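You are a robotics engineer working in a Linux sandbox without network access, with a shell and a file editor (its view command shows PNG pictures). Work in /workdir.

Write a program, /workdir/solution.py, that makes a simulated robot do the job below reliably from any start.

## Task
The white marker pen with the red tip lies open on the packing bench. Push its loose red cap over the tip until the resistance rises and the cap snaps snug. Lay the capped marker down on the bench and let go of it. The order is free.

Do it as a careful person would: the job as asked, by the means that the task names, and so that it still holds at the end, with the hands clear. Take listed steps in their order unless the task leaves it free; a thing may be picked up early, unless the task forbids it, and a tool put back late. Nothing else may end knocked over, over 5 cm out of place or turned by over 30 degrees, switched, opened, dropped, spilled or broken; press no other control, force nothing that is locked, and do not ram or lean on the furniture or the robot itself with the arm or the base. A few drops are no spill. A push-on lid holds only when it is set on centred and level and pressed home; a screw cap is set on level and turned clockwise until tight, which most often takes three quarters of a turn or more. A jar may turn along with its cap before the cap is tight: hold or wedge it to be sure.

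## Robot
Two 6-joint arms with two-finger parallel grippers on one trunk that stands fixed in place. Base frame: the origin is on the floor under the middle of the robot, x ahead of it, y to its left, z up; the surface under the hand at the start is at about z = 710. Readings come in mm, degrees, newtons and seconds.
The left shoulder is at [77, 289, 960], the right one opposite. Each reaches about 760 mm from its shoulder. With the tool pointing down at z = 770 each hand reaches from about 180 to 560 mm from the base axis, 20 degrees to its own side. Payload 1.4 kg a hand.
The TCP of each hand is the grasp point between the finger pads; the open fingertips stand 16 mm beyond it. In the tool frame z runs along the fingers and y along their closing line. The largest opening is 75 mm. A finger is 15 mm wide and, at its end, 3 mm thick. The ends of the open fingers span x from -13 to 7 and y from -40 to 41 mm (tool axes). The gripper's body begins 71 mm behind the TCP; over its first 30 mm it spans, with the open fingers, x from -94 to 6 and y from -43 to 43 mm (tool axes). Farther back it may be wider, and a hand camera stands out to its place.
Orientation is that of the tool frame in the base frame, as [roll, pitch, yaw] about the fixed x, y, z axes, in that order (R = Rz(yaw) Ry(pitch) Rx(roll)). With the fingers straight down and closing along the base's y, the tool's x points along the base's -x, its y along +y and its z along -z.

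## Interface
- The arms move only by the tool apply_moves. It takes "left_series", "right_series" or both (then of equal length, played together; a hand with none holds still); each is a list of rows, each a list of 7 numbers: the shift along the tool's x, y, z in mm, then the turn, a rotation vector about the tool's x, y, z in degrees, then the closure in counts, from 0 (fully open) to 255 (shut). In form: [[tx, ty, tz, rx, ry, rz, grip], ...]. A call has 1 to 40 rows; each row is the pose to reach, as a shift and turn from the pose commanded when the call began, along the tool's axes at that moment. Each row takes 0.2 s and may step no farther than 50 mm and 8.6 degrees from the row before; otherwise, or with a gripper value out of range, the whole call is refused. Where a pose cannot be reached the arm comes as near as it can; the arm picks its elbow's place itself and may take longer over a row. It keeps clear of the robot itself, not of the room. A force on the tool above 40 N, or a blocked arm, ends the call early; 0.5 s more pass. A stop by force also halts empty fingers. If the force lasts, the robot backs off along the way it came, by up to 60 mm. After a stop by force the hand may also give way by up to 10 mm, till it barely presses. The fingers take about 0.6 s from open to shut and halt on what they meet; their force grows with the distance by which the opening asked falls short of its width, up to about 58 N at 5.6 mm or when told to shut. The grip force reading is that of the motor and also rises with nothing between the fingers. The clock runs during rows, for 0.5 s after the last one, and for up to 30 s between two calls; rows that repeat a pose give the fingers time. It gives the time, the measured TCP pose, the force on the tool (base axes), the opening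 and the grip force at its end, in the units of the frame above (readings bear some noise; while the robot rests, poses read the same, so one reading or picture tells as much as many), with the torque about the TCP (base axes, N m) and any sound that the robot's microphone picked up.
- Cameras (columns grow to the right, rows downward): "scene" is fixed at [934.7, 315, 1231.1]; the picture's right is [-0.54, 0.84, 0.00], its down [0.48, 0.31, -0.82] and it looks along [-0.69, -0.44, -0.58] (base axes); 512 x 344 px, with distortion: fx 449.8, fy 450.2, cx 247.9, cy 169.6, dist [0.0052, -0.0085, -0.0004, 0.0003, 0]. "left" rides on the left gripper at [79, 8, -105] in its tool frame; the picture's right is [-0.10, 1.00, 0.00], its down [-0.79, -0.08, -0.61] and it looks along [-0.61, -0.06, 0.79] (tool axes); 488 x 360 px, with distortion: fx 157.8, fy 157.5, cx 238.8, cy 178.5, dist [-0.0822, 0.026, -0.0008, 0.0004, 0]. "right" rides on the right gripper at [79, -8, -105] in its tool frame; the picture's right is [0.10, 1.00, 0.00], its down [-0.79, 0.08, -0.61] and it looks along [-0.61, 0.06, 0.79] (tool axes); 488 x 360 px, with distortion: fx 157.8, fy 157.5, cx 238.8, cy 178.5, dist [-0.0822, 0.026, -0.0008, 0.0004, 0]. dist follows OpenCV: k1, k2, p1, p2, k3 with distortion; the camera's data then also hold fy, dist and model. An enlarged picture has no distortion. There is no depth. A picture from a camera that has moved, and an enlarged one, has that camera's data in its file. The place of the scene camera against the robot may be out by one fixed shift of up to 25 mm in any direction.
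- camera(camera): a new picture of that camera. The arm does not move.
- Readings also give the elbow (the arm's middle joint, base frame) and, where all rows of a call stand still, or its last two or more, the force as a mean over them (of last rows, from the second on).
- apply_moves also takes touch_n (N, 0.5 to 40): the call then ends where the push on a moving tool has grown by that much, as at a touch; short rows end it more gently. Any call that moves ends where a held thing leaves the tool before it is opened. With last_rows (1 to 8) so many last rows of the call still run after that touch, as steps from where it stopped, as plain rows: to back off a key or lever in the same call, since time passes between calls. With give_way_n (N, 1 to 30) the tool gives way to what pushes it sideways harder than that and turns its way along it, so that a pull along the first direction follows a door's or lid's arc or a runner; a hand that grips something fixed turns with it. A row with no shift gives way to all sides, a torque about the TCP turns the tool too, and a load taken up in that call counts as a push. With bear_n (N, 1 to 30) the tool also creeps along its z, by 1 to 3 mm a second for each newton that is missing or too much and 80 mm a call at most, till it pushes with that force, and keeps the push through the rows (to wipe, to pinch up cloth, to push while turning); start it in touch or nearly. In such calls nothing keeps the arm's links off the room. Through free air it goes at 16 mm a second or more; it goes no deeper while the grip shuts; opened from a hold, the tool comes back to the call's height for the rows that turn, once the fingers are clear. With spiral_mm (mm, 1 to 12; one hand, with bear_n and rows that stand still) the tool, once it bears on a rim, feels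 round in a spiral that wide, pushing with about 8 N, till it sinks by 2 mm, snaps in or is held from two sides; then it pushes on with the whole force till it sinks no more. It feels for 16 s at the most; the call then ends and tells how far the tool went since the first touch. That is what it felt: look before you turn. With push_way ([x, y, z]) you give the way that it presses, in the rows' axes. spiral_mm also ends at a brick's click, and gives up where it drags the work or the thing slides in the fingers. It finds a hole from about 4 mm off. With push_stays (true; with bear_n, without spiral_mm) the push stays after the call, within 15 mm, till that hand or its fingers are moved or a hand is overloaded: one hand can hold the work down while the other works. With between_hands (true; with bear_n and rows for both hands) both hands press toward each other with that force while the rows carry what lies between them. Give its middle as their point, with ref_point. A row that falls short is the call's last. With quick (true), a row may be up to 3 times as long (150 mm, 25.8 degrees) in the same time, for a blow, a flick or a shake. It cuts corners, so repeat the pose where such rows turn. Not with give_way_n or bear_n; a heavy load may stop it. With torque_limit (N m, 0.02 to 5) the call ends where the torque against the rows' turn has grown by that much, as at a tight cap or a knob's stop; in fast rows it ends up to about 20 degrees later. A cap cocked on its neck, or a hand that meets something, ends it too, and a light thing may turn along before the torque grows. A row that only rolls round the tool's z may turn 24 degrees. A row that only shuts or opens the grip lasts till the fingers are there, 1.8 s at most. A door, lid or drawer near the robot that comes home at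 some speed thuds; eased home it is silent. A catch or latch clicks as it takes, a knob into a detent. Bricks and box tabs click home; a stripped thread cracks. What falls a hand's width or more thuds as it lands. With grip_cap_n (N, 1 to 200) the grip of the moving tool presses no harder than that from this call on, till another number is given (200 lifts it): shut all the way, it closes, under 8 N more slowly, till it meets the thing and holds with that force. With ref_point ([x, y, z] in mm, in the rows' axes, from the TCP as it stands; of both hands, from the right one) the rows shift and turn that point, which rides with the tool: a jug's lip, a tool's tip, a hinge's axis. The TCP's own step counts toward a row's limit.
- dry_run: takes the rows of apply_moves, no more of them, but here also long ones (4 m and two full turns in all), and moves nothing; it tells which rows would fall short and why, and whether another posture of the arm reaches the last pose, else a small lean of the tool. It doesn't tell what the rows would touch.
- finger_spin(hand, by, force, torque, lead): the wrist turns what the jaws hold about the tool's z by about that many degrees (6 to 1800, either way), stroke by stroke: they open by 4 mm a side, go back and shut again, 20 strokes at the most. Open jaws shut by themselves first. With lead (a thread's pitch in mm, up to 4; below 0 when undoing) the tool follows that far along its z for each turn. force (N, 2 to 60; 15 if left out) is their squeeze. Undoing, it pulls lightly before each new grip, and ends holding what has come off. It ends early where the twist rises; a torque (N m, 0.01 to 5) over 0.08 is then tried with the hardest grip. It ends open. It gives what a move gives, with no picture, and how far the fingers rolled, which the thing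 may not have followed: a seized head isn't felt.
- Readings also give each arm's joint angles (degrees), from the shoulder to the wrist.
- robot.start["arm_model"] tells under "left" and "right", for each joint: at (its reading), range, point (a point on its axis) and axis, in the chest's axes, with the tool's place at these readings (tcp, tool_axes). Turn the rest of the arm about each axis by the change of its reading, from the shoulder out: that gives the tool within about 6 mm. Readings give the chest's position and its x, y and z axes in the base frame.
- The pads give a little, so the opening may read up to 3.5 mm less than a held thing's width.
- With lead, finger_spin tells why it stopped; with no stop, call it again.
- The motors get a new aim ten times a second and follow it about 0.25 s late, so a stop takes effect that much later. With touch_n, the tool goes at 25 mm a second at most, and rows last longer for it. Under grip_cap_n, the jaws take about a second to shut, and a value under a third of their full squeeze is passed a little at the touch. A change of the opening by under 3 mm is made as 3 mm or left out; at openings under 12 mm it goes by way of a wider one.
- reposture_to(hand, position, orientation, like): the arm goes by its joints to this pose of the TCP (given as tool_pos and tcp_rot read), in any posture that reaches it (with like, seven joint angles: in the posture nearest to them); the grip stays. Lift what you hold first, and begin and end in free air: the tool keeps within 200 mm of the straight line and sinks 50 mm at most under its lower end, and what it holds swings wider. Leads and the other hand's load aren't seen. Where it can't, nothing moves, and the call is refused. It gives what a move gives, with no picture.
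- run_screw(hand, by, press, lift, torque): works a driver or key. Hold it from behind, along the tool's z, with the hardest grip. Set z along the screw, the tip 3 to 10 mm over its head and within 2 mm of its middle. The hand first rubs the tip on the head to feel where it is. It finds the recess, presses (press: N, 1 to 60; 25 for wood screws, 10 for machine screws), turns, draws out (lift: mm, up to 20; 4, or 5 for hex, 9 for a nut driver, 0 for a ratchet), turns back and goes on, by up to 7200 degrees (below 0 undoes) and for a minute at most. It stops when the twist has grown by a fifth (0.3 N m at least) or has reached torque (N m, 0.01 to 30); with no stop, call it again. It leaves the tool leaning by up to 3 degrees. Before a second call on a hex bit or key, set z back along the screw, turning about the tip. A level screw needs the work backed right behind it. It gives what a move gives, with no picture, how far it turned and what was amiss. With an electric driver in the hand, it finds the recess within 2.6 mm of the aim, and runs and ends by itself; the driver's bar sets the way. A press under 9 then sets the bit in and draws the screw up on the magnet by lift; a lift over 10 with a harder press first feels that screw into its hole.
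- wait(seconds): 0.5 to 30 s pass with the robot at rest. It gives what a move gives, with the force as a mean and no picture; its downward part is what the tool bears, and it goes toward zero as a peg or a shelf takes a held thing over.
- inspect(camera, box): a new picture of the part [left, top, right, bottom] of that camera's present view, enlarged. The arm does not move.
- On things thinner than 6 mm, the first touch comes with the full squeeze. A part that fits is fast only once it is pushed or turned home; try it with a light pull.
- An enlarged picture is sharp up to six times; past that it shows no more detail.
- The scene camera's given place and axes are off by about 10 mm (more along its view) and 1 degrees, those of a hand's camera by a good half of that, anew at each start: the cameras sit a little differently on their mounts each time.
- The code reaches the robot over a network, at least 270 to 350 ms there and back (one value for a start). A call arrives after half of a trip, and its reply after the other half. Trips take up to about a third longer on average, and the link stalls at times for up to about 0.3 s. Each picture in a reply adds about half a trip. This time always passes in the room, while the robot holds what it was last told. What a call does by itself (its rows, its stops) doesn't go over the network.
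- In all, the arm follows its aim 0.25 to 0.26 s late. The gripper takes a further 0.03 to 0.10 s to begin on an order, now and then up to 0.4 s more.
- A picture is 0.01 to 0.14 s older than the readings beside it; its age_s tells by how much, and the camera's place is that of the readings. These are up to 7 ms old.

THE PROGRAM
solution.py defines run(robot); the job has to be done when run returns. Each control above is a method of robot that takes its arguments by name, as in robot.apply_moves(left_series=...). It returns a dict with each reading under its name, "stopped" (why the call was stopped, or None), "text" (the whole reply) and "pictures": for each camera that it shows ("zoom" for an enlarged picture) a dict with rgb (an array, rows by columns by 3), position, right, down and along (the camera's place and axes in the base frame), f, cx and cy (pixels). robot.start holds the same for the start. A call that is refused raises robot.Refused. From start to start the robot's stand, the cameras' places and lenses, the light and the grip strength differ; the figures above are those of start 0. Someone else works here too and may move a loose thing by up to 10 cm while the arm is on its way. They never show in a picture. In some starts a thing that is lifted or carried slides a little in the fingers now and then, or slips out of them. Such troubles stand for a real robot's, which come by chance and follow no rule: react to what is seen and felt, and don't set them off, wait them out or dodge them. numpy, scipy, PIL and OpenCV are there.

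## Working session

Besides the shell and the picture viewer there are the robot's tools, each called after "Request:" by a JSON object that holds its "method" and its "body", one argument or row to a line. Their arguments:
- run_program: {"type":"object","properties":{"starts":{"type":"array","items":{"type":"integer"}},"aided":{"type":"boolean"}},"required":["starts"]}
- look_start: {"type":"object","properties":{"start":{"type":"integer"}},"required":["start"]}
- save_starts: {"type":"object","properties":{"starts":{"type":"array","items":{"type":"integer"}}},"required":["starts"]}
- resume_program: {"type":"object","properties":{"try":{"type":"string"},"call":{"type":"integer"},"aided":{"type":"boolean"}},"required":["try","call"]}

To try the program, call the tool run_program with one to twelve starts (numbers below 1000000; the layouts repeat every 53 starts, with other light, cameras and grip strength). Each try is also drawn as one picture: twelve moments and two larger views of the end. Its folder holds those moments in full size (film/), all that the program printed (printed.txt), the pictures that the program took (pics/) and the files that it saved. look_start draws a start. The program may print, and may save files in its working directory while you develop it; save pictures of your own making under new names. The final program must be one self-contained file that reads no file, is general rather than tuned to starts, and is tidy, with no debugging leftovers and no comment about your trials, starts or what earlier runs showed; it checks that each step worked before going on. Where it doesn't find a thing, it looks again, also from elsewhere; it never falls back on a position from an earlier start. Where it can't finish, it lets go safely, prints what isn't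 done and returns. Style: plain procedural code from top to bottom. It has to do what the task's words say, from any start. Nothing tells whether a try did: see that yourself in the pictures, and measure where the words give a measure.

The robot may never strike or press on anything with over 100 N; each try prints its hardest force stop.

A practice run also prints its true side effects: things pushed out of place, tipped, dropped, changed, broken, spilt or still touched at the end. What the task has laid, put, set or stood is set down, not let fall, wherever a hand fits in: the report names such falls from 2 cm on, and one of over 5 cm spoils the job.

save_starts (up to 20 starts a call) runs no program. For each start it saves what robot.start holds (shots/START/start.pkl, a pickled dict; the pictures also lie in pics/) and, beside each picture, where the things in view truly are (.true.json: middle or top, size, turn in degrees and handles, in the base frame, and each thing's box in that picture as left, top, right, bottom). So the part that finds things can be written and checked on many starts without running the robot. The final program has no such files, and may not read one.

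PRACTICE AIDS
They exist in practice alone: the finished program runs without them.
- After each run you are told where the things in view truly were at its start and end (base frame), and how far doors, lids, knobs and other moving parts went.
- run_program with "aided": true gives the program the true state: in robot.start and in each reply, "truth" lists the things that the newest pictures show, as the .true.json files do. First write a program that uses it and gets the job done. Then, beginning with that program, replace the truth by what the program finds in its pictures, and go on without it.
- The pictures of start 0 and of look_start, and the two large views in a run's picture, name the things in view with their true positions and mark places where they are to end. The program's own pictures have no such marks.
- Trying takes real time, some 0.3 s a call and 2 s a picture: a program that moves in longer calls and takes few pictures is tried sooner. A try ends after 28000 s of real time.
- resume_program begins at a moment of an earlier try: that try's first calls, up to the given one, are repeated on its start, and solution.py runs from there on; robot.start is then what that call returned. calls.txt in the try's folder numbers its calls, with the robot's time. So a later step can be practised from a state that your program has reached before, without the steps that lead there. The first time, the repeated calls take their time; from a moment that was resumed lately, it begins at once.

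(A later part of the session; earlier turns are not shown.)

Request:
{"method": "run_program", "body": {
  "starts": [17,18,19,22,23,38]
}}

```text
start 17: the program ran to its end; ended at 143 s after 65 calls; force stops 0; side effects: none; picture: runs/013_start17/film.png
truly, at the start (base frame, mm): marker pen middle [601.0, -10.0, 719.0], turned 180.0 degrees; packing bench top [840.0, -105.0, 710.0], turned 180.0 degrees; marker cap middle [440.0, 29.0, 733.0], turned 180.0 degrees; paper strip middle [383.0, -315.0, 711.0], its own corners [[388.0, -296.0, 710.0], [373.0, -333.0, 710.0], [378.0, -335.0, 710.0], [393.0, -298.0, 710.0]], 100% lying open; small carton middle [403.0, -424.0, 755.0], turned -180.0 degrees; fragile label middle [265.0, -401.0, 713.0], turned -169.0 degrees; sheet end middle [309.0, -422.0, 712.0], turned to 0.0 degrees (shut -120.0, open 120.0); sheet end middle [306.0, -432.0, 712.0], turned to 0.0 degrees (shut -120.0, open 120.0); fragile label middle [175.0, -419.0, 713.0], turned -169.0 degrees; label sheet middle [226.0, -439.0, 712.0], turned -169.0 degrees; label sheet middle [221.0, -438.0, 712.0], turned -176.0 degrees; small carton middle [522.0, -420.0, 755.0], turned 179.0 degrees; fragile label middle [268.0, -464.0, 712.0], turned -176.0 degrees; sheet end middle [309.0, -472.0, 711.0], turned to 0.0 degrees (shut -120.0, open 120.0); sheet end middle [319.0, -476.0, 710.0], turned to -0.0 degrees (shut -120.0, open 120.0); label sheet middle [224.0, -469.0, 711.0], turned -2.0 degrees
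truly, at the end (base frame, mm): marker pen middle [604.0, -11.0, 719.0], turned -171.0 degrees; packing bench top [840.0, -105.0, 710.0], turned 180.0 degrees; paper strip middle [383.0, -315.0, 711.0], its own corners [[388.0, -296.0, 710.0], [373.0, -333.0, 710.0], [378.0, -335.0, 710.0], [393.0, -298.0, 710.0]], 100% lying open; small carton middle [403.0, -424.0, 755.0], turned -180.0 degrees; fragile label middle [265.0, -401.0, 713.0], turned -169.0 degrees; sheet end middle [309.0, -422.0, 712.0], turned to 0.0 degrees (shut -120.0, open 120.0); sheet end middle [306.0, -432.0, 712.0], turned to 0.0 degrees (shut -120.0, open 120.0); fragile label middle [280.0, -445.0, 711.0], turned -1.0 degrees; label sheet middle [226.0, -439.0, 712.0], turned -169.0 degrees; label sheet middle [221.0, -438.0, 712.0], turned -176.0 degrees; fragile label middle [175.0, -419.0, 713.0], turned -169.0 degrees; sheet end middle [319.0, -476.0, 710.0], turned to -0.0 degrees (shut -120.0, open 120.0); label sheet middle [224.0, -469.0, 711.0], turned -2.0 degrees; fragile label middle [268.0, -500.0, 711.0], turned -2.0 degrees; small carton middle [522.0, -420.0, 755.0], turned 179.0 degrees; fragile label middle [279.0, -504.0, 711.0], turned -1.0 degrees
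truly, parts that move: sheet end turns from -120 (shut) to 120 (open) degrees: 0 at the start, 0 to 0 on the way, 0 at the end; sheet end turns from -120 (shut) to 120 (open) degrees: 0 at the start, 0 to 0 on the way, 0 at the end; sheet end turns from -120 (shut) to 120 (open) degrees: 0 at the start, 0 to 0 on the way, 0 at the end; sheet end turns from -120 (shut) to 120 (open) degrees: -0 at the start, -0 to -0 on the way, -0 at the end; sheet end turns from -120 (shut) to 120 (open) degrees: 0 at the start, 0 to 0 on the way, 0 at the end; packing carton right flap turns from -90 (shut) to 60 (open) degrees: 5 at the start, 5 to 5 on the way, 5 at the end; sheet end turns from -120 (shut) to 120 (open) degrees: 0 at the start, 0 to 0 on the way, 0 at the end; packing carton front flap turns from -90 (shut) to 60 (open) degrees: 6 at the start, 6 to 6 on the way, 6 at the end
Done: the marker is capped and lies on the bench.
calls 65 t 141.8 real 118
steps: pick_up/cap:held pick_up/pen:held push_home:True join:True set_down:True measures 4

start 18: the program ran to its end; ended at 149 s after 69 calls; force stops 0; side effects: none; picture: runs/013_start18/film.png
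truly, at the start (base frame, mm): marker pen middle [651.0, -10.0, 719.0], turned 180.0 degrees; packing bench top [890.0, -105.0, 710.0], turned 180.0 degrees; paper strip middle [433.0, -315.0, 711.0], its own corners [[438.0, -296.0, 710.0], [423.0, -333.0, 710.0], [428.0, -335.0, 710.0], [443.0, -298.0, 710.0]], 100% lying open; marker cap middle [490.0, 29.0, 733.0], turned 180.0 degrees; fragile label middle [315.0, -401.0, 713.0], turned -169.0 degrees; small carton middle [453.0, -424.0, 755.0], turned -180.0 degrees; sheet end middle [359.0, -422.0, 712.0], turned to 0.0 degrees (shut -120.0, open 120.0); sheet end middle [356.0, -432.0, 712.0], turned to 0.0 degrees (shut -120.0, open 120.0); fragile label middle [225.0, -419.0, 713.0], turned -169.0 degrees; label sheet middle [276.0, -439.0, 712.0], turned -169.0 degrees; label sheet middle [271.0, -438.0, 712.0], turned -176.0 degrees; fragile label middle [318.0, -464.0, 712.0], turned -176.0 degrees; small carton middle [572.0, -420.0, 755.0], turned 179.0 degrees; sheet end middle [359.0, -472.0, 711.0], turned to 0.0 degrees (shut -120.0, open 120.0); sheet end middle [369.0, -476.0, 710.0], turned to -0.0 degrees (shut -120.0, open 120.0); label sheet middle [274.0, -469.0, 711.0], turned -2.0 degrees
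truly, at the end (base frame, mm): marker pen middle [649.0, -15.0, 719.0], turned 24.0 degrees; packing bench top [890.0, -105.0, 710.0], turned 180.0 degrees; fragile label middle [315.0, -401.0, 713.0], turned -169.0 degrees; paper strip middle [433.0, -315.0, 711.0], its own corners [[438.0, -296.0, 710.0], [423.0, -333.0, 710.0], [428.0, -335.0, 710.0], [443.0, -298.0, 710.0]], 100% lying open; sheet end middle [359.0, -422.0, 712.0], turned to 0.0 degrees (shut -120.0, open 120.0); fragile label middle [225.0, -419.0, 713.0], turned -169.0 degrees; label sheet middle [276.0, -439.0, 712.0], turned -169.0 degrees; label sheet middle [271.0, -438.0, 712.0], turned -176.0 degrees; sheet end middle [356.0, -432.0, 712.0], turned to 0.0 degrees (shut -120.0, open 120.0); small carton middle [453.0, -424.0, 755.0], turned -180.0 degrees; fragile label middle [318.0, -464.0, 712.0], turned -176.0 degrees; label sheet middle [274.0, -469.0, 711.0], turned -2.0 degrees; label sheet middle [284.0, -474.0, 710.0], turned -1.0 degrees; sheet end middle [186.0, -444.0, 712.0], turned to 0.0 degrees (shut -120.0, open 120.0); sheet end middle [359.0, -472.0, 711.0], turned to 0.0 degrees (shut -120.0, open 120.0); sheet end middle [193.0, -456.0, 712.0], turned to 0.0 degrees (shut -120.0, open 120.0)
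truly, parts that move: sheet end turns from -120 (shut) to 120 (open) degrees: 0 at the start, 0 to 0 on the way, 0 at the end; sheet end turns from -120 (shut) to 120 (open) degrees: 0 at the start, 0 to 0 on the way, 0 at the end; sheet end turns from -120 (shut) to 120 (open) degrees: 0 at the start, 0 to 0 on the way, 0 at the end; sheet end turns from -120 (shut) to 120 (open) degrees: -0 at the start, -0 to -0 on the way, -0 at the end; sheet end turns from -120 (shut) to 120 (open) degrees: 0 at the start, 0 to 0 on the way, 0 at the end; sheet end turns from -120 (shut) to 120 (open) degrees: 0 at the start, 0 to 0 on the way, 0 at the end; packing carton right flap turns from -90 (shut) to 60 (open) degrees: 5 at the start, 5 to 5 on the way, 5 at the end; sheet end turns from -120 (shut) to 120 (open) degrees: 0 at the start, 0 to 0 on the way, 0 at the end
Done: the marker is capped and lies on the bench.
calls 69 t 148.2 real 124
steps: pick_up/cap:held pick_up/pen:held push_home:True join:True set_down:True measures 5

start 19: the program ran to its end; ended at 147 s after 65 calls; force stops 0; side effects: none; picture: runs/013_start19/film.png
truly, at the start (base frame, mm): marker pen middle [601.0, 40.0, 719.0], turned 180.0 degrees; packing bench top [840.0, -55.0, 710.0], turned 180.0 degrees; marker cap middle [440.0, 79.0, 733.0], turned 180.0 degrees; paper strip middle [383.0, -265.0, 711.0], its own corners [[388.0, -246.0, 710.0], [373.0, -283.0, 710.0], [378.0, -285.0, 710.0], [393.0, -248.0, 710.0]], 100% lying open; fragile label middle [265.0, -351.0, 713.0], turned -169.0 degrees; small carton middle [403.0, -374.0, 755.0], turned -180.0 degrees; sheet end middle [309.0, -372.0, 712.0], turned to 0.0 degrees (shut -120.0, open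 120.0); sheet end middle [306.0, -382.0, 712.0], turned to 0.0 degrees (shut -120.0, open 120.0); label sheet middle [226.0, -389.0, 712.0], turned -169.0 degrees; fragile label middle [175.0, -369.0, 713.0], turned -169.0 degrees; label sheet middle [221.0, -388.0, 712.0], turned -176.0 degrees; small carton middle [522.0, -370.0, 755.0], turned 179.0 degrees; fragile label middle [268.0, -414.0, 712.0], turned -176.0 degrees; sheet end middle [309.0, -422.0, 711.0], turned to 0.0 degrees (shut -120.0, open 120.0); sheet end middle [319.0, -426.0, 710.0], turned to -0.0 degrees (shut -120.0, open 120.0); label sheet middle [224.0, -419.0, 711.0], turned -2.0 degrees
truly, at the end (base frame, mm): marker pen middle [596.0, 36.0, 719.0], turned 14.0 degrees; packing bench top [840.0, -55.0, 710.0], turned 180.0 degrees; small carton middle [403.0, -374.0, 755.0], turned -180.0 degrees; paper strip middle [383.0, -265.0, 711.0], its own corners [[388.0, -246.0, 710.0], [373.0, -283.0, 710.0], [378.0, -285.0, 710.0], [393.0, -248.0, 710.0]], 100% lying open; fragile label middle [265.0, -351.0, 713.0], turned -169.0 degrees; sheet end middle [309.0, -372.0, 712.0], turned to 0.0 degrees (shut -120.0, open 120.0); sheet end middle [306.0, -382.0, 712.0], turned to 0.0 degrees (shut -120.0, open 120.0); label sheet middle [226.0, -389.0, 712.0], turned -169.0 degrees; label sheet middle [221.0, -388.0, 712.0], turned -176.0 degrees; fragile label middle [268.0, -414.0, 712.0], turned -176.0 degrees; sheet end middle [309.0, -422.0, 711.0], turned to 0.0 degrees (shut -120.0, open 120.0); sheet end middle [319.0, -426.0, 710.0], turned to -0.0 degrees (shut -120.0, open 120.0); fragile label middle [175.0, -369.0, 713.0], turned -169.0 degrees; label sheet middle [224.0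, -419.0, 711.0], turned -2.0 degrees; label sheet middle [234.0, -424.0, 710.0], turned -1.0 degrees; fragile label middle [268.0, -450.0, 711.0], turned -2.0 degrees
truly, parts that move: sheet end turns from -120 (shut) to 120 (open) degrees: 0 at the start, 0 to 0 on the way, 0 at the end; sheet end turns from -120 (shut) to 120 (open) degrees: 0 at the start, 0 to 0 on the way, 0 at the end; sheet end turns from -120 (shut) to 120 (open) degrees: 0 at the start, 0 to 0 on the way, 0 at the end; sheet end turns from -120 (shut) to 120 (open) degrees: -0 at the start, -0 to -0 on the way, -0 at the end; sheet end turns from -120 (shut) to 120 (open) degrees: 0 at the start, 0 to 0 on the way, 0 at the end; packing carton right flap turns from -90 (shut) to 60 (open) degrees: 5 at the start, 5 to 5 on the way, 5 at the end; sheet end turns from -120 (shut) to 120 (open) degrees: 0 at the start, 0 to 0 on the way, 0 at the end; sheet end turns from -120 (shut) to 120 (open) degrees: 0 at the start, 0 to 0 on the way, 0 at the end
Done: the marker is capped and lies on the bench.
calls 65 t 145.8 real 120
steps: pick_up/cap:held pick_up/pen:held push_home:True join:True set_down:True measures 4

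start 22: the program ran to its end; ended at 144 s after 66 calls; force stops 0; side effects: none; picture: runs/013_start22/film.png
truly, at the start (base frame, mm): marker pen middle [601.0, 40.0, 719.0], turned 180.0 degrees; packing bench top [840.0, -55.0, 710.0], turned 180.0 degrees; marker cap middle [440.0, 79.0, 733.0], turned 180.0 degrees; paper strip middle [383.0, -265.0, 711.0], its own corners [[388.0, -246.0, 710.0], [373.0, -283.0, 710.0], [378.0, -285.0, 710.0], [393.0, -248.0, 710.0]], 100% lying open; small carton middle [403.0, -374.0, 755.0], turned -180.0 degrees; fragile label middle [265.0, -351.0, 713.0], turned -169.0 degrees; sheet end middle [309.0, -372.0, 712.0], turned to 0.0 degrees (shut -120.0, open 120.0); small carton middle [522.0, -370.0, 755.0], turned 179.0 degrees; sheet end middle [306.0, -382.0, 712.0], turned to 0.0 degrees (shut -120.0, open 120.0); label sheet middle [226.0, -389.0, 712.0], turned -169.0 degrees; sheet end middle [309.0, -422.0, 711.0], turned to 0.0 degrees (shut -120.0, open 120.0); label sheet middle [221.0, -388.0, 712.0], turned -176.0 degrees; sheet end middle [319.0, -426.0, 710.0], turned to -0.0 degrees (shut -120.0, open 120.0); fragile label middle [268.0, -414.0, 712.0], turned -176.0 degrees; fragile label middle [175.0, -369.0, 713.0], turned -169.0 degrees; label sheet middle [224.0, -419.0, 711.0], turned -2.0 degrees
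truly, at the end (base frame, mm): marker pen middle [602.0, 43.0, 719.0], turned 15.0 degrees; packing bench top [840.0, -55.0, 710.0], turned 180.0 degrees; small carton middle [403.0, -374.0, 755.0], turned -180.0 degrees; fragile label middle [265.0, -351.0, 713.0], turned -169.0 degrees; paper strip middle [383.0, -265.0, 711.0], its own corners [[388.0, -246.0, 710.0], [373.0, -283.0, 710.0], [378.0, -285.0, 710.0], [393.0, -248.0, 710.0]], 100% lying open; sheet end middle [309.0, -372.0, 712.0], turned to 0.0 degrees (shut -120.0, open 120.0); sheet end middle [306.0, -382.0, 712.0], turned to 0.0 degrees (shut -120.0, open 120.0); label sheet middle [226.0, -389.0, 712.0], turned -169.0 degrees; label sheet middle [221.0, -388.0, 712.0], turned -176.0 degrees; fragile label middle [268.0, -414.0, 712.0], turned -176.0 degrees; sheet end middle [309.0, -422.0, 711.0], turned to 0.0 degrees (shut -120.0, open 120.0); fragile label middle [175.0, -369.0, 713.0], turned -169.0 degrees; sheet end middle [319.0, -426.0, 710.0], turned to -0.0 degrees (shut -120.0, open 120.0); label sheet middle [224.0, -419.0, 711.0], turned -2.0 degrees; label sheet middle [234.0, -424.0, 710.0], turned -1.0 degrees; fragile label middle [268.0, -450.0, 711.0], turned -2.0 degrees
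truly, parts that move: sheet end turns from -120 (shut) to 120 (open) degrees: 0 at the start, 0 to 0 on the way, 0 at the end; sheet end turns from -120 (shut) to 120 (open) degrees: 0 at the start, 0 to 0 on the way, 0 at the end; sheet end turns from -120 (shut) to 120 (open) degrees: 0 at the start, 0 to 0 on the way, 0 at the end; sheet end turns from -120 (shut) to 120 (open) degrees: -0 at the start, -0 to -0 on the way, -0 at the end; sheet end turns from -120 (shut) to 120 (open) degrees: 0 at the start, 0 to 0 on the way, 0 at the end; sheet end turns from -120 (shut) to 120 (open) degrees: 0 at the start, 0 to 0 on the way, 0 at the end; packing carton right flap turns from -90 (shut) to 60 (open) degrees: 5 at the start, 5 to 5 on the way, 5 at the end; sheet end turns from -120 (shut) to 120 (open) degrees: 0 at the start, 0 to 0 on the way, 0 at the end
Done: the marker is capped and lies on the bench.
calls 66 t 142.2 real 113
steps: pick_up/cap:held pick_up/pen:held push_home:True join:True set_down:True measures 5

start 23: the program ran to its end; ended at 149 s after 70 calls; force stops 0; side effects: none; picture: runs/013_start23/film.png
truly, at the start (base frame, mm): marker pen middle [601.0, -10.0, 719.0], turned 180.0 degrees; packing bench top [840.0, -105.0, 710.0], turned 180.0 degrees; marker cap middle [440.0, 29.0, 733.0], turned 180.0 degrees; paper strip middle [383.0, -315.0, 711.0], its own corners [[388.0, -296.0, 710.0], [373.0, -333.0, 710.0], [378.0, -335.0, 710.0], [393.0, -298.0, 710.0]], 100% lying open; fragile label middle [265.0, -401.0, 713.0], turned -169.0 degrees; small carton middle [403.0, -424.0, 755.0], turned -180.0 degrees; sheet end middle [309.0, -422.0, 712.0], turned to 0.0 degrees (shut -120.0,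 open 120.0); sheet end middle [306.0, -432.0, 712.0], turned to 0.0 degrees (shut -120.0, open 120.0); fragile label middle [175.0, -419.0, 713.0], turned -169.0 degrees; label sheet middle [226.0, -439.0, 712.0], turned -169.0 degrees; label sheet middle [221.0, -438.0, 712.0], turned -176.0 degrees; small carton middle [522.0, -420.0, 755.0], turned 179.0 degrees
truly, at the end (base frame, mm): marker pen middle [606.0, -8.0, 719.0], turned -165.0 degrees; packing bench top [840.0, -105.0, 710.0], turned 180.0 degrees; paper strip middle [383.0, -315.0, 711.0], its own corners [[388.0, -296.0, 710.0], [373.0, -333.0, 710.0], [378.0, -335.0, 710.0], [393.0, -298.0, 710.0]], 100% lying open; small carton middle [403.0, -424.0, 755.0], turned -180.0 degrees; fragile label middle [265.0, -401.0, 713.0], turned -169.0 degrees; sheet end middle [309.0, -422.0, 712.0], turned to 0.0 degrees (shut -120.0, open 120.0); fragile label middle [280.0, -445.0, 711.0], turned -1.0 degrees; label sheet middle [226.0, -439.0, 712.0], turned -169.0 degrees; label sheet middle [221.0, -438.0, 712.0], turned -176.0 degrees; fragile label middle [175.0, -419.0, 713.0], turned -169.0 degrees; sheet end middle [319.0, -476.0, 710.0], turned to -0.0 degrees (shut -120.0, open 120.0); label sheet middle [224.0, -469.0, 711.0], turned -2.0 degrees; label sheet middle [234.0, -474.0, 710.0], turned -1.0 degrees; small carton middle [522.0, -420.0, 755.0], turned 179.0 degrees; fragile label middle [268.0, -500.0, 711.0], turned -2.0 degrees; sheet end middle [136.0, -444.0, 712.0], turned to 0.0 degrees (shut -120.0, open 120.0)
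truly, parts that move: sheet end turns from -120 (shut) to 120 (open) degrees: 0 at the start, 0 to 0 on the way, 0 at the end; sheet end turns from -120 (shut) to 120 (open) degrees: 0 at the start, 0 to 0 on the way, 0 at the end; sheet end turns from -120 (shut) to 120 (open) degrees: 0 at the start, 0 to 0 on the way, 0 at the end; sheet end turns from -120 (shut) to 120 (open) degrees: -0 at the start, -0 to -0 on the way, -0 at the end; packing carton right flap turns from -90 (shut) to 60 (open) degrees: 5 at the start, 5 to 5 on the way, 5 at the end; sheet end turns from -120 (shut) to 120 (open) degrees: 0 at the start, 0 to 0 on the way, 0 at the end; packing carton front flap turns from -90 (shut) to 60 (open) degrees: 6 at the start, 6 to 6 on the way, 6 at the end; sheet end turns from -120 (shut) to 120 (open) degrees: 0 at the start, 0 to 0 on the way, 0 at the end
Done: the marker is capped and lies on the bench.
calls 70 t 147.3 real 122
steps: pick_up/cap:held pick_up/pen:held push_home:True join:True set_down:True measures 5

start 38: the program ran to its end; ended at 145 s after 68 calls; force stops 0; side effects: none; picture: runs/013_start38/film.png
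truly, at the start (base frame, mm): marker pen middle [601.0, -10.0, 719.0], turned 180.0 degrees; packing bench top [840.0, -105.0, 710.0], turned 180.0 degrees; marker cap middle [440.0, 29.0, 733.0], turned 180.0 degrees; paper strip middle [383.0, -315.0, 711.0], its own corners [[388.0, -296.0, 710.0], [373.0, -333.0, 710.0], [378.0, -335.0, 710.0], [393.0, -298.0, 710.0]], 100% lying open; fragile label middle [265.0, -401.0, 713.0], turned -169.0 degrees; small carton middle [403.0, -424.0, 755.0], turned -180.0 degrees; sheet end middle [309.0, -422.0, 712.0], turned to 0.0 degrees (shut -120.0, open 120.0); sheet end middle [306.0, -432.0, 712.0], turned to 0.0 degrees (shut -120.0, open 120.0); fragile label middle [175.0, -419.0, 713.0], turned -169.0 degrees; label sheet middle [226.0, -439.0, 712.0], turned -169.0 degrees; label sheet middle [221.0, -438.0, 712.0], turned -176.0 degrees; small carton middle [522.0, -420.0, 755.0], turned 179.0 degrees; fragile label middle [268.0, -464.0, 712.0], turned -176.0 degrees; sheet end middle [309.0, -472.0, 711.0], turned to 0.0 degrees (shut -120.0, open 120.0); sheet end middle [319.0, -476.0, 710.0], turned to -0.0 degrees (shut -120.0, open 120.0); label sheet middle [224.0, -469.0, 711.0], turned -2.0 degrees
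truly, at the end (base frame, mm): marker pen middle [603.0, -8.0, 719.0], turned -171.0 degrees; packing bench top [840.0, -105.0, 710.0], turned 180.0 degrees; paper strip middle [383.0, -315.0, 711.0], its own corners [[388.0, -296.0, 710.0], [373.0, -333.0, 710.0], [378.0, -335.0, 710.0], [393.0, -298.0, 710.0]], 100% lying open; small carton middle [403.0, -424.0, 755.0], turned -180.0 degrees; fragile label middle [265.0, -401.0, 713.0], turned -169.0 degrees; sheet end middle [309.0, -422.0, 712.0], turned to 0.0 degrees (shut -120.0, open 120.0); sheet end middle [306.0, -432.0, 712.0], turned to 0.0 degrees (shut -120.0, open 120.0); fragile label middle [280.0, -445.0, 711.0], turned -1.0 degrees; label sheet middle [226.0, -439.0, 712.0], turned -169.0 degrees; label sheet middle [221.0, -438.0, 712.0], turned -176.0 degrees; fragile label middle [175.0, -419.0, 713.0], turned -169.0 degrees; fragile label middle [268.0, -464.0, 712.0], turned -176.0 degrees; sheet end middle [309.0, -472.0, 711.0], turned to 0.0 degrees (shut -120.0, open 120.0); sheet end middle [319.0, -476.0, 710.0], turned to -0.0 degrees (shut -120.0, open 120.0); label sheet middle [224.0, -469.0, 711.0], turned -2.0 degrees; label sheet middle [234.0, -474.0, 710.0], turned -1.0 degrees
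truly, parts that move: sheet end turns from -120 (shut) to 120 (open) degrees: 0 at the start, 0 to 0 on the way, 0 at the end; sheet end turns from -120 (shut) to 120 (open) degrees: 0 at the start, 0 to 0 on the way, 0 at the end; sheet end turns from -120 (shut) to 120 (open) degrees: 0 at the start, 0 to 0 on the way, 0 at the end; sheet end turns from -120 (shut) to 120 (open) degrees: -0 at the start, -0 to -0 on the way, -0 at the end; sheet end turns from -120 (shut) to 120 (open) degrees: 0 at the start, 0 to 0 on the way, 0 at the end; packing carton right flap turns from -90 (shut) to 60 (open) degrees: 5 at the start, 5 to 5 on the way, 5 at the end; packing carton front flap turns from -90 (shut) to 60 (open) degrees: 6 at the start, 6 to 6 on the way, 6 at the end; sheet end turns from -120 (shut) to 120 (open) degrees: 0 at the start, 0 to 0 on the way, 0 at the end
Done: the marker is capped and lies on the bench.
calls 68 t 144.3 real 110
steps: pick_up/cap:held pick_up/pen:held push_home:True join:True set_down:True measures 4
```

```bash
cd /workdir && ls && ls runs | tail -20 && wc -l src/*.py tail.py && cat build.sh
```

```text
an3.py
an4.py
an5.py
asm.py
build.sh
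dev.py
e1.py
e2.py
e3.py
e4.py
final.py
kin.py
lib0.py
m.png
m2.png
m_h.png
m_scene.png
m_z.png
mkpairs.py
mo.py
mont.py
ov.py
ov2.py
pairs.pkl
pics
reach.py
runs
shots
solution.py
src
src_v12
start0
t1.py
t10.py
t11.pkl
t11.py
t12.py
t13.py
t14.py
t15.py
t16.py
t2.py
t3.py
t4.py
t5.py
t6.py
t7.py
t8.py
t9.py
tab.py
tail.py
tc.sh
tips0.py
tj.sh
tr.py
010_start5
010_start6
011_start4
011_start5
011_start7
011_start8
012_start10
012_start11
012_start12
012_start13
012_start14
012_start16
012_start5
012_start9
013_start17
013_start18
013_start19
013_start22
013_start23
013_start38
   17 src/a_head.py
  108 src/b_geom.py
  250 src/c_vision.py
  205 src/d_robot.py
   89 src/e_find.py
  204 src/f_pick.py
  242 src/g_join.py
   45 src/h_run.py
  161 tail.py
 1321 total
#!/bin/sh
cd /workdir
cat src/*.py > final.py
if [ "$1" = final ]; then cp final.py solution.py; else cat final.py tail.py > solution.py; fi
python3 -c "import ast;ast.parse(open('/workdir/solution.py').read())"
```

```bash
cd /workdir && cat src/a*.py src/b*.py src/c*.py
```

```text
"""Caps the marker: one hand holds the pen, the other pushes the cap on, then the pen is laid down.

Lengths are in mm, angles in degrees. A pose is a pair (position, rotation matrix). The z axis of
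the pen runs from its butt to its tip, that of the cap from its closed end to its mouth.
"""
import itertools

import cv2
import numpy as np
from scipy.spatial.transform import Rotation

HANDS = ("left", "right")
UP = np.array([0.0, 0.0, 1.0])
BENCH_Z = 710.0
ATTEMPTS = 10

state = {}


# ---------------------------------------------------------------- geometry

def unit(v):
    v = np.asarray(v, float)
    return v / np.maximum(np.linalg.norm(v, axis=-1, keepdims=True), 1e-9)


def turn(vector):
    return Rotation.from_rotvec(vector, degrees=True).as_matrix()


def turn_of(matrix):
    return Rotation.from_matrix(matrix).as_rotvec(degrees=True)


def turn_onto(a, b):
    """Rotation vector of the shortest turn from direction a to direction b."""
    axis = np.cross(a, b)
    return unit(axis) * np.degrees(np.arctan2(np.linalg.norm(axis), np.dot(a, b)))


def heading(azimuth, elevation=0.0):
    a, e = np.radians(azimuth), np.radians(elevation)
    return np.array([np.cos(a) * np.cos(e), np.sin(a) * np.cos(e), np.sin(e)])


def frame_along(z, x_hint=UP):
    z = unit(z)
    y = np.cross(z, x_hint)
    y = unit(y if np.linalg.norm(y) > 1e-3 else np.cross(z, [1.0, 0.0, 0.0]))
    return np.column_stack([np.cross(y, z), y, z])


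def compose(a, b):
    return a[0] + a[1] @ b[0], a[1] @ b[1]


def inverse(a):
    return -a[1].T @ a[0], a[1].T


def along(pose, distance):
    return pose[0] + distance * pose[1][:, 2]


def nudge(pose, shift, vector, pivot):
    rotation = turn(vector)
    return pivot + rotation @ (pose[0] - pivot) + shift, rotation @ pose[1]


def tool_rotation(azimuth, lean, roll=0.0):
    """Fingers down, leaning towards the azimuth (which lowers the camera), then rolled about it."""
    return turn([0, 0, azimuth]) @ turn([roll, 0, 0]) @ turn([0, -lean, 0]) @ np.diag([-1.0, 1.0, -1.0])


# ---------------------------------------------------------------- arm model

JOINTS = [0, 1, 3, 4, 5, 6]


def load_arm(start, hand):
    model = start["arm_model"][hand]
    chest, axes = np.array(start["chest position"]), np.array(start["chest axes"]).T
    return {"at": np.array(model["at"])[JOINTS],
            "range": np.array(model["range"])[JOINTS].T,
            "axis": unit(np.array(model["axis"])[JOINTS] @ axes.T),
            "point": np.array(model["point"])[JOINTS] @ axes.T + chest,
            "tcp": axes @ model["tcp"] + chest,
            "rotation": Rotation.from_matrix(axes @ np.array(model["tool_axes"]).T).as_matrix()}


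def forward(hand, q):
    """Tool positions, rotations, Jacobians (per radian) and joint points for rows of joint angles."""
    arm, q = state[hand], np.atleast_2d(q)
    rotation, shift = np.tile(np.eye(3), (len(q), 1, 1)), np.zeros((len(q), 3))
    axes, points = [], []
    for axis, point, angle in zip(arm["axis"], arm["point"], (q - arm["at"]).T):
        axes.append(rotation @ axis)
        points.append(rotation @ point + shift)
        rotation = rotation @ turn(np.outer(angle, axis))
        shift = points[-1] - rotation @ point
    tcp = rotation @ arm["tcp"] + shift
    axes, points = np.stack(axes, 1), np.stack(points, 1)
    jacobian = np.concatenate([np.cross(axes, tcp[:, None] - points), axes], 2).transpose(0, 2, 1)
    return tcp, rotation @ arm["rotation"], jacobian, points


def pose_at(hand, q):
    position, rotation = forward(hand, q)[:2]
    return position[0], rotation[0]


def solve_joints(hand, poses, seed, rounds=25):
    """Joint angles for each pose, and by how much each is missed."""
    positions, rotations = np.array([p[0] for p in poses]), np.array([p[1] for p in poses])
    q = np.tile(np.array(seed, float), (len(poses), 1))
    weight = np.array([1, 1, 1, 200, 200, 200.0])
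    for _ in range(rounds):
        position, rotation, jacobian, _ = forward(hand, q)
        miss = np.c_[positions - position, np.radians(turn_of(rotations @ rotation.transpose(0, 2, 1)))] * weight
        jacobian = jacobian * weight[:, None]
        normal = jacobian.transpose(0, 2, 1) @ jacobian + 150 * np.eye(6)
        step = np.degrees(np.linalg.solve(normal, jacobian.transpose(0, 2, 1) @ miss[..., None])[..., 0])
        step *= 25 / np.maximum(np.abs(step).max(1, keepdims=True), 25)
        q = np.clip(q + step, *state[hand]["range"])
    return q, np.linalg.norm(miss, axis=1)


# ---------------------------------------------------------------- shapes and their outlines in a picture

PEN_LENGTH, SHOULDER, PEN_RADIUS = 119.0, 89.0, 9.2
CAP_LENGTH, CAP_RADIUS = 46.0, 9.1
LENGTH = {"pen": PEN_LENGTH, "cap": CAP_LENGTH, "capped pen": SHOULDER + CAP_LENGTH, "open fingers": 0.0}
FULL_OPENING = 75.0


def revolve(profile):
    angles = np.radians(np.arange(0, 360, 10))
    return np.array([[r * np.cos(a), r * np.sin(a), z] for z, r in profile for a in angles])


def block(*ranges):
    return np.array(list(itertools.product(*ranges)), float)


FINGER = np.array([[5.5, 0, 16], [5.8, 2.8, 16.8], [-5, 0, 16], [-46, 0, -30], [6.5, 0, -30], [6.5, 10.7, -30]])
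BARREL = revolve([(8, PEN_RADIUS), (SHOULDER, PEN_RADIUS)])
BUTT = revolve([(0, 7.7), (1.5, PEN_RADIUS), (8, PEN_RADIUS)])
CAP_END = revolve([(0, 7.5)])
CAP_BODY = revolve([(0, 7.5), (3, 8.5), (6, CAP_RADIUS), (CAP_LENGTH, CAP_RADIUS)])
PARTS = {
    "pen": [BUTT, revolve([(SHOULDER, 6.35), (102.5, 6.35), (111, 3.7)]),
            revolve([(111, 2.0), (116, 2.0), (PEN_LENGTH, 0.6)])],
    "cap": [CAP_BODY, block((10.6, 12), (-2.5, 2.5), (4.5, 38)), block((8, 12), (-2.5, 2.5), (4.5, 10))],
    "capped pen": [BUTT, [0, 0, SHOULDER + CAP_LENGTH] - CAP_BODY],
    "open fingers": [(FINGER + [0, FULL_OPENING / 2, 0]) * [1, side, 1] for side in (-1, 1)]}


def middle_of(name, pose):
    return along(pose, LENGTH[name] / 2)


def barrel_of(things):
    return things.get("pen", things.get("capped pen"))


def project(view, points):
    local = (np.asarray(points) - view["pose"][0]) @ view["pose"][1]
    return view["centre"] + view["f"] * local[..., :2] / np.maximum(local[..., 2:], 1.0)


def ray(view, pixel):
    return view["pose"][1] @ unit(np.append((np.asarray(pixel) - view["centre"]) / view["f"], 1.0))


def hull_distance(view, pose, part, pixels):
    """Signed distance in pixels to the outline of a convex part; negative inside."""
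    corners = cv2.convexHull(project(view, pose[0] + part @ pose[1].T).astype(np.float32))[:, 0].astype(float)
    sides = np.roll(corners, -1, 0) - corners
    normals = unit(np.c_[sides[:, 1], -sides[:, 0]])
    return (pixels @ normals.T - (corners * normals).sum(1)).max(1)


def outline_distances(view, things, pixels):
    """Signed distances of pixels to what the things show of red, and of white."""
    barrel = white = red = np.full(len(pixels), 1e4)
    pen = barrel_of(things)
    if pen is not None:
        barrel = white = hull_distance(view, pen, BARREL, pixels)
        camera_z = (view["pose"][0] - pen[0]) @ pen[1][:, 2]
    for name, pose in things.items():
        for part in PARTS[name]:
            distance = hull_distance(view, pose, part, pixels)
            if pen is not None and (camera_z < 8 if part is BUTT else camera_z > SHOULDER):
                white = np.maximum(white, -distance)
            else:
                distance = np.maximum(distance, -barrel)
            red = np.minimum(red, distance)
    return red, white


def colour_masks(rgb, blur):
    r, g, b = cv2.GaussianBlur(rgb.astype(np.float32), (0, 0), blur).transpose(2, 0, 1)
    redness = (r - np.maximum(g, b)) / (r + g + 8)
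    count, labels = cv2.connectedComponents((redness > 0.24).astype(np.uint8))
    strong = np.bincount(labels[redness > 0.36], minlength=count) > 0.2 * np.bincount(labels.ravel())
    red = strong[labels] & (labels > 0)
    white = (b > 0.7 * np.maximum(r, g)) & (g > 0.35 * np.median(g))
    return red, white & ~red


def sharpen(rgb, points, normals, inward, outward):
    """Moves each point along its normal onto the steepest change of colour."""
    inside = ((points > 8) & (points < np.array(rgb.shape[1::-1]) - 9)).all(1)
    points, normals = points[inside], normals[inside]
    if not len(points):
        return points, normals
    offsets = np.arange(-inward - 0.5, outward + 0.51, 0.25)
    image = cv2.GaussianBlur(rgb.astype(np.float32), (0, 0), 0.8)
    profile = 0
    for side in (-1.5, 0, 1.5):
        at = (points + side * normals[:, ::-1] * [1, -1])[:, None] + offsets[:, None] * normals[:, None]
        profile = profile + cv2.remap(image, at.astype(np.float32), None, cv2.INTER_LINEAR)
    offsets = offsets[2:-2]
    change = np.linalg.norm(profile[:, 4:] - profile[:, :-4], axis=2) * np.exp(-(offsets - offsets.mean()) ** 2 / 24)
    return points + offsets[change.argmax(1), None] * normals, normals


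def border(rgb, mask):
    """Edge points around a mask, and their outward normals."""
    mask = cv2.morphologyEx(mask.astype(np.uint8), cv2.MORPH_OPEN, np.ones((3, 3), np.uint8))
    contours = [c[:, 0] for c in cv2.findContours(mask, cv2.RETR_EXTERNAL, cv2.CHAIN_APPROX_NONE)[0] if len(c) > 24]
    if not contours:
        return np.zeros((0, 2)), np.zeros((0, 2))
    points = np.vstack(contours).astype(float)
    tangents = unit(np.vstack([np.roll(c, -3, 0) - np.roll(c, 3, 0) for c in contours]))
    every = max(2, len(points) // 300)
    return sharpen(rgb, points[::every], tangents[::every, ::-1] * [-1, 1], 2.5, 4.5)


def barrel_border(view, pen):
    """Edge points along both sides of the white barrel, sought near where the pose puts them."""
    axis = pen[0] + np.outer(np.arange(12, SHOULDER - 3, 2.0), pen[1][:, 2])
    sideways = unit(np.cross(pen[1][:, 2], view["pose"][0] - pen[0]))
    facing = np.cross(sideways, pen[1][:, 2])
    cosine = min(PEN_RADIUS / ((view["pose"][0] - pen[0]) @ facing), 0.99)
    points, normals = [], []
    for side in (-1, 1):
        line = project(view, axis + PEN_RADIUS * (cosine * facing + side * np.sqrt(1 - cosine ** 2) * sideways))
        normal = unit(line[-1] - line[0])[::-1] * [1, -1]
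        points.append(line)
        normals.append(np.tile(normal * np.sign(normal @ (line[0] - project(view, axis[0]))), (len(line), 1)))
    points, normals = sharpen(view["rgb"], np.vstack(points), np.vstack(normals), 4, 4)
    keep = sample(view["white"], points - 7 * normals)
    return points[keep], normals[keep]


def sample(mask, pixels):
    """The mask's values at the pixels; False outside the picture."""
    pixels = np.round(pixels).astype(int)
    clipped = np.clip(pixels, 0, np.array(mask.shape[::-1]) - 1)
    return mask[clipped[..., 1], clipped[..., 0]] & (pixels == clipped).all(-1)


def make_view(picture, pose):
    rgb, f, centre = picture["rgb"], picture["f"], np.array([picture["cx"], picture["cy"]])
    if "dist" in picture:
        given = np.array([[f, 0, centre[0]], [0, picture.get("fy", f), centre[1]], [0, 0, 1]])
        ideal = np.array([[f, 0, centre[0]], [0, f, centre[1]], [0, 0, 1]])
        rgb = cv2.undistort(rgb, given, np.array(picture["dist"]), None, ideal)
    red, white = colour_masks(rgb, 0.5 if "dist" in picture else 1.0)
    return {"pose": pose, "f": f, "centre": centre, "rgb": rgb, "red": red, "white": white,
            "edges": [border(rgb, red), (np.zeros((0, 2)), np.zeros((0, 2)))]}


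def edge_misses(view, things):
    """How far each edge point is off the outline, and whether it faces the same way as the outline."""
    (red, red_normals), (white, white_normals) = view["edges"]
    points, normals = np.vstack([red, white]), np.vstack([red_normals, white_normals])
    pixels = np.vstack([points, points + normals])
    is_red = np.arange(len(points)) < len(red)
    miss, ahead = np.where(is_red, *np.reshape(outline_distances(view, things, pixels), (2, 2, -1)))
    cap = things.get("cap")
    if cap is not None and (view["pose"][0] - cap[0]) @ cap[1][:, 2] < 0:
        # The glossy end of the cap often mirrors grey, so the red may stop at its rim.
        rim, rim_ahead = -hull_distance(view, cap, CAP_END, pixels).reshape(2, -1)
        at_rim = is_red & (rim_ahead - rim > 0.6) & ((np.abs(rim) < np.abs(miss)) | (ahead - miss < 0.6))
        miss, ahead = np.where(at_rim, [rim, rim_ahead], [miss, ahead])
    return miss, ahead - miss > 0.6


def fit(view, things, spreads, reach=30.0, rounds=12):
    """Moves the things until their outlines lie on the edges in the view.

    The spreads say how far each thing may stray from its given pose (shift, tilt, roll), and reach
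    from how many pixels away an edge may pull at first. Things without a spread stay as they are."""
    spread = np.concatenate([np.repeat(values, (3, 2, 1)) for values in spreads.values()])

    def placed(x):
        moved = dict(things)
        for name, c in zip(spreads, x.reshape(-1, 6)):
            position, rotation = things[name]
            moved[name] = nudge((position, rotation @ turn([0, 0, c[5]])), c[:3], rotation[:, :2] @ c[3:5],
                                middle_of(name, things[name]))
        return moved

    x = np.zeros(len(spread))
    for scale in np.r_[np.geomspace(reach, 1.0, rounds - 2), 1.0, 1.0]:
        miss, facing = edge_misses(view, placed(x))
        slopes = np.column_stack([(edge_misses(view, placed(x + 0.1 * e))[0] - miss) / 0.1 for e in np.eye(len(x))])
        weight = facing / (1 + (miss / scale) ** 2) ** 2 / (2.0 * scale) ** 2 * (np.abs(slopes).max(1) < 20)
        normal = slopes.T @ (weight[:, None] * slopes) + np.diag(spread ** -2.0)
        step = np.linalg.solve(normal, slopes.T @ (weight * miss) + x / spread ** 2)
        x -= step / max(1.0, np.abs(step).max() / 12)
    return placed(x)


def best_fit(view, starts, spreads, reach, rounds=9):
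    return max((fit(view, things, spreads, reach, rounds) for things in starts), key=lambda things: support(view, things))


def support(view, things):
    """How many edge points lie on the things' outline; the nearer, the more each counts."""
    miss, facing = edge_misses(view, things)
    return float(np.sum(facing / (1 + miss ** 2)))


def overlap(view, things, name, first_part=0):
    """The share of a thing's red parts that is red in the view, less any red just around them."""
    pose, parts = things[name], PARTS[name][first_part:]
    corners = project(view, pose[0] + np.vstack(parts) @ pose[1].T)
    pitch = max(1.0, np.ptp(corners, axis=0).max() / 90)
    low = np.maximum(corners.min(0) - 6 * pitch, -200)
    high = np.minimum(corners.max(0) + 6 * pitch, np.array(view["red"].shape[::-1]) + 200)
    if (high - low < 2 * pitch).any():
        return 0.0
    pixels = np.stack(np.meshgrid(*[np.arange(a, b, pitch) for a, b in zip(low, high)]), -1).reshape(-1, 2)
    everything = outline_distances(view, things, pixels)[0]
    own = np.min([hull_distance(view, pose, part, pixels) for part in parts], 0)
    seen = sample(view["red"], pixels)
    expected = (own < 0) & (everything < 0)
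    stray = seen & (everything > 1) & (own < 4 * pitch)
    return float(np.sum(seen & expected) / max(1, expected.sum() + stray.sum()))


def polish(view, things, spreads):
    """Refines a close fit, now with the edges of the white barrel too."""
    if barrel_of(things) is not None:
        view = dict(view, edges=[view["edges"][0], barrel_border(view, barrel_of(things))])
    return fit(view, things, spreads, 3.0, 6)


def with_clip(view, things, spread):
    """Fits the cap with its clip at several places around it and keeps the best."""
    position, rotation = things["cap"]
    starts = [dict(things, cap=(position, rotation @ turn([0, 0, roll]))) for roll in range(0, 360, 45)]
    return best_fit(view, starts, {"cap": spread}, 8.0, 7)


def slide_onto_red(view, things, names):
    """Shifts the named things across the view to where their red parts best cover the red in it."""
    red = view["red"][::3, ::3].astype(np.float32)
    rows, columns = red.shape
    pixels = 3.0 * np.stack(np.meshgrid(np.arange(columns), np.arange(rows)), -1).reshape(-1, 2)
    others = {name: pose for name, pose in things.items() if name not in names}
    if others:
        red *= outline_distances(view, others, pixels)[0].reshape(red.shape) > 4
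    distance = outline_distances(view, {name: things[name] for name in names}, pixels)[0].reshape(red.shape)
    template = cv2.GaussianBlur((distance < 0) - 0.6 * ((distance >= 0) & (distance < 9)), (0, 0), 1.5)
    pad = 60
    match = cv2.matchTemplate(np.pad(red, pad), template.astype(np.float32), cv2.TM_CCORR)
    shift = 3.0 * (np.array(cv2.minMaxLoc(match)[3]) - pad)
    middle = np.mean([middle_of(name, things[name]) for name in names], 0)
    depth = (middle - view["pose"][0]) @ view["pose"][1][:, 2]
    move = view["pose"][1][:, :2] @ shift * depth / view["f"]
    return {name: (pose[0] + move * (name in names), pose[1]) for name, pose in things.items()}
```

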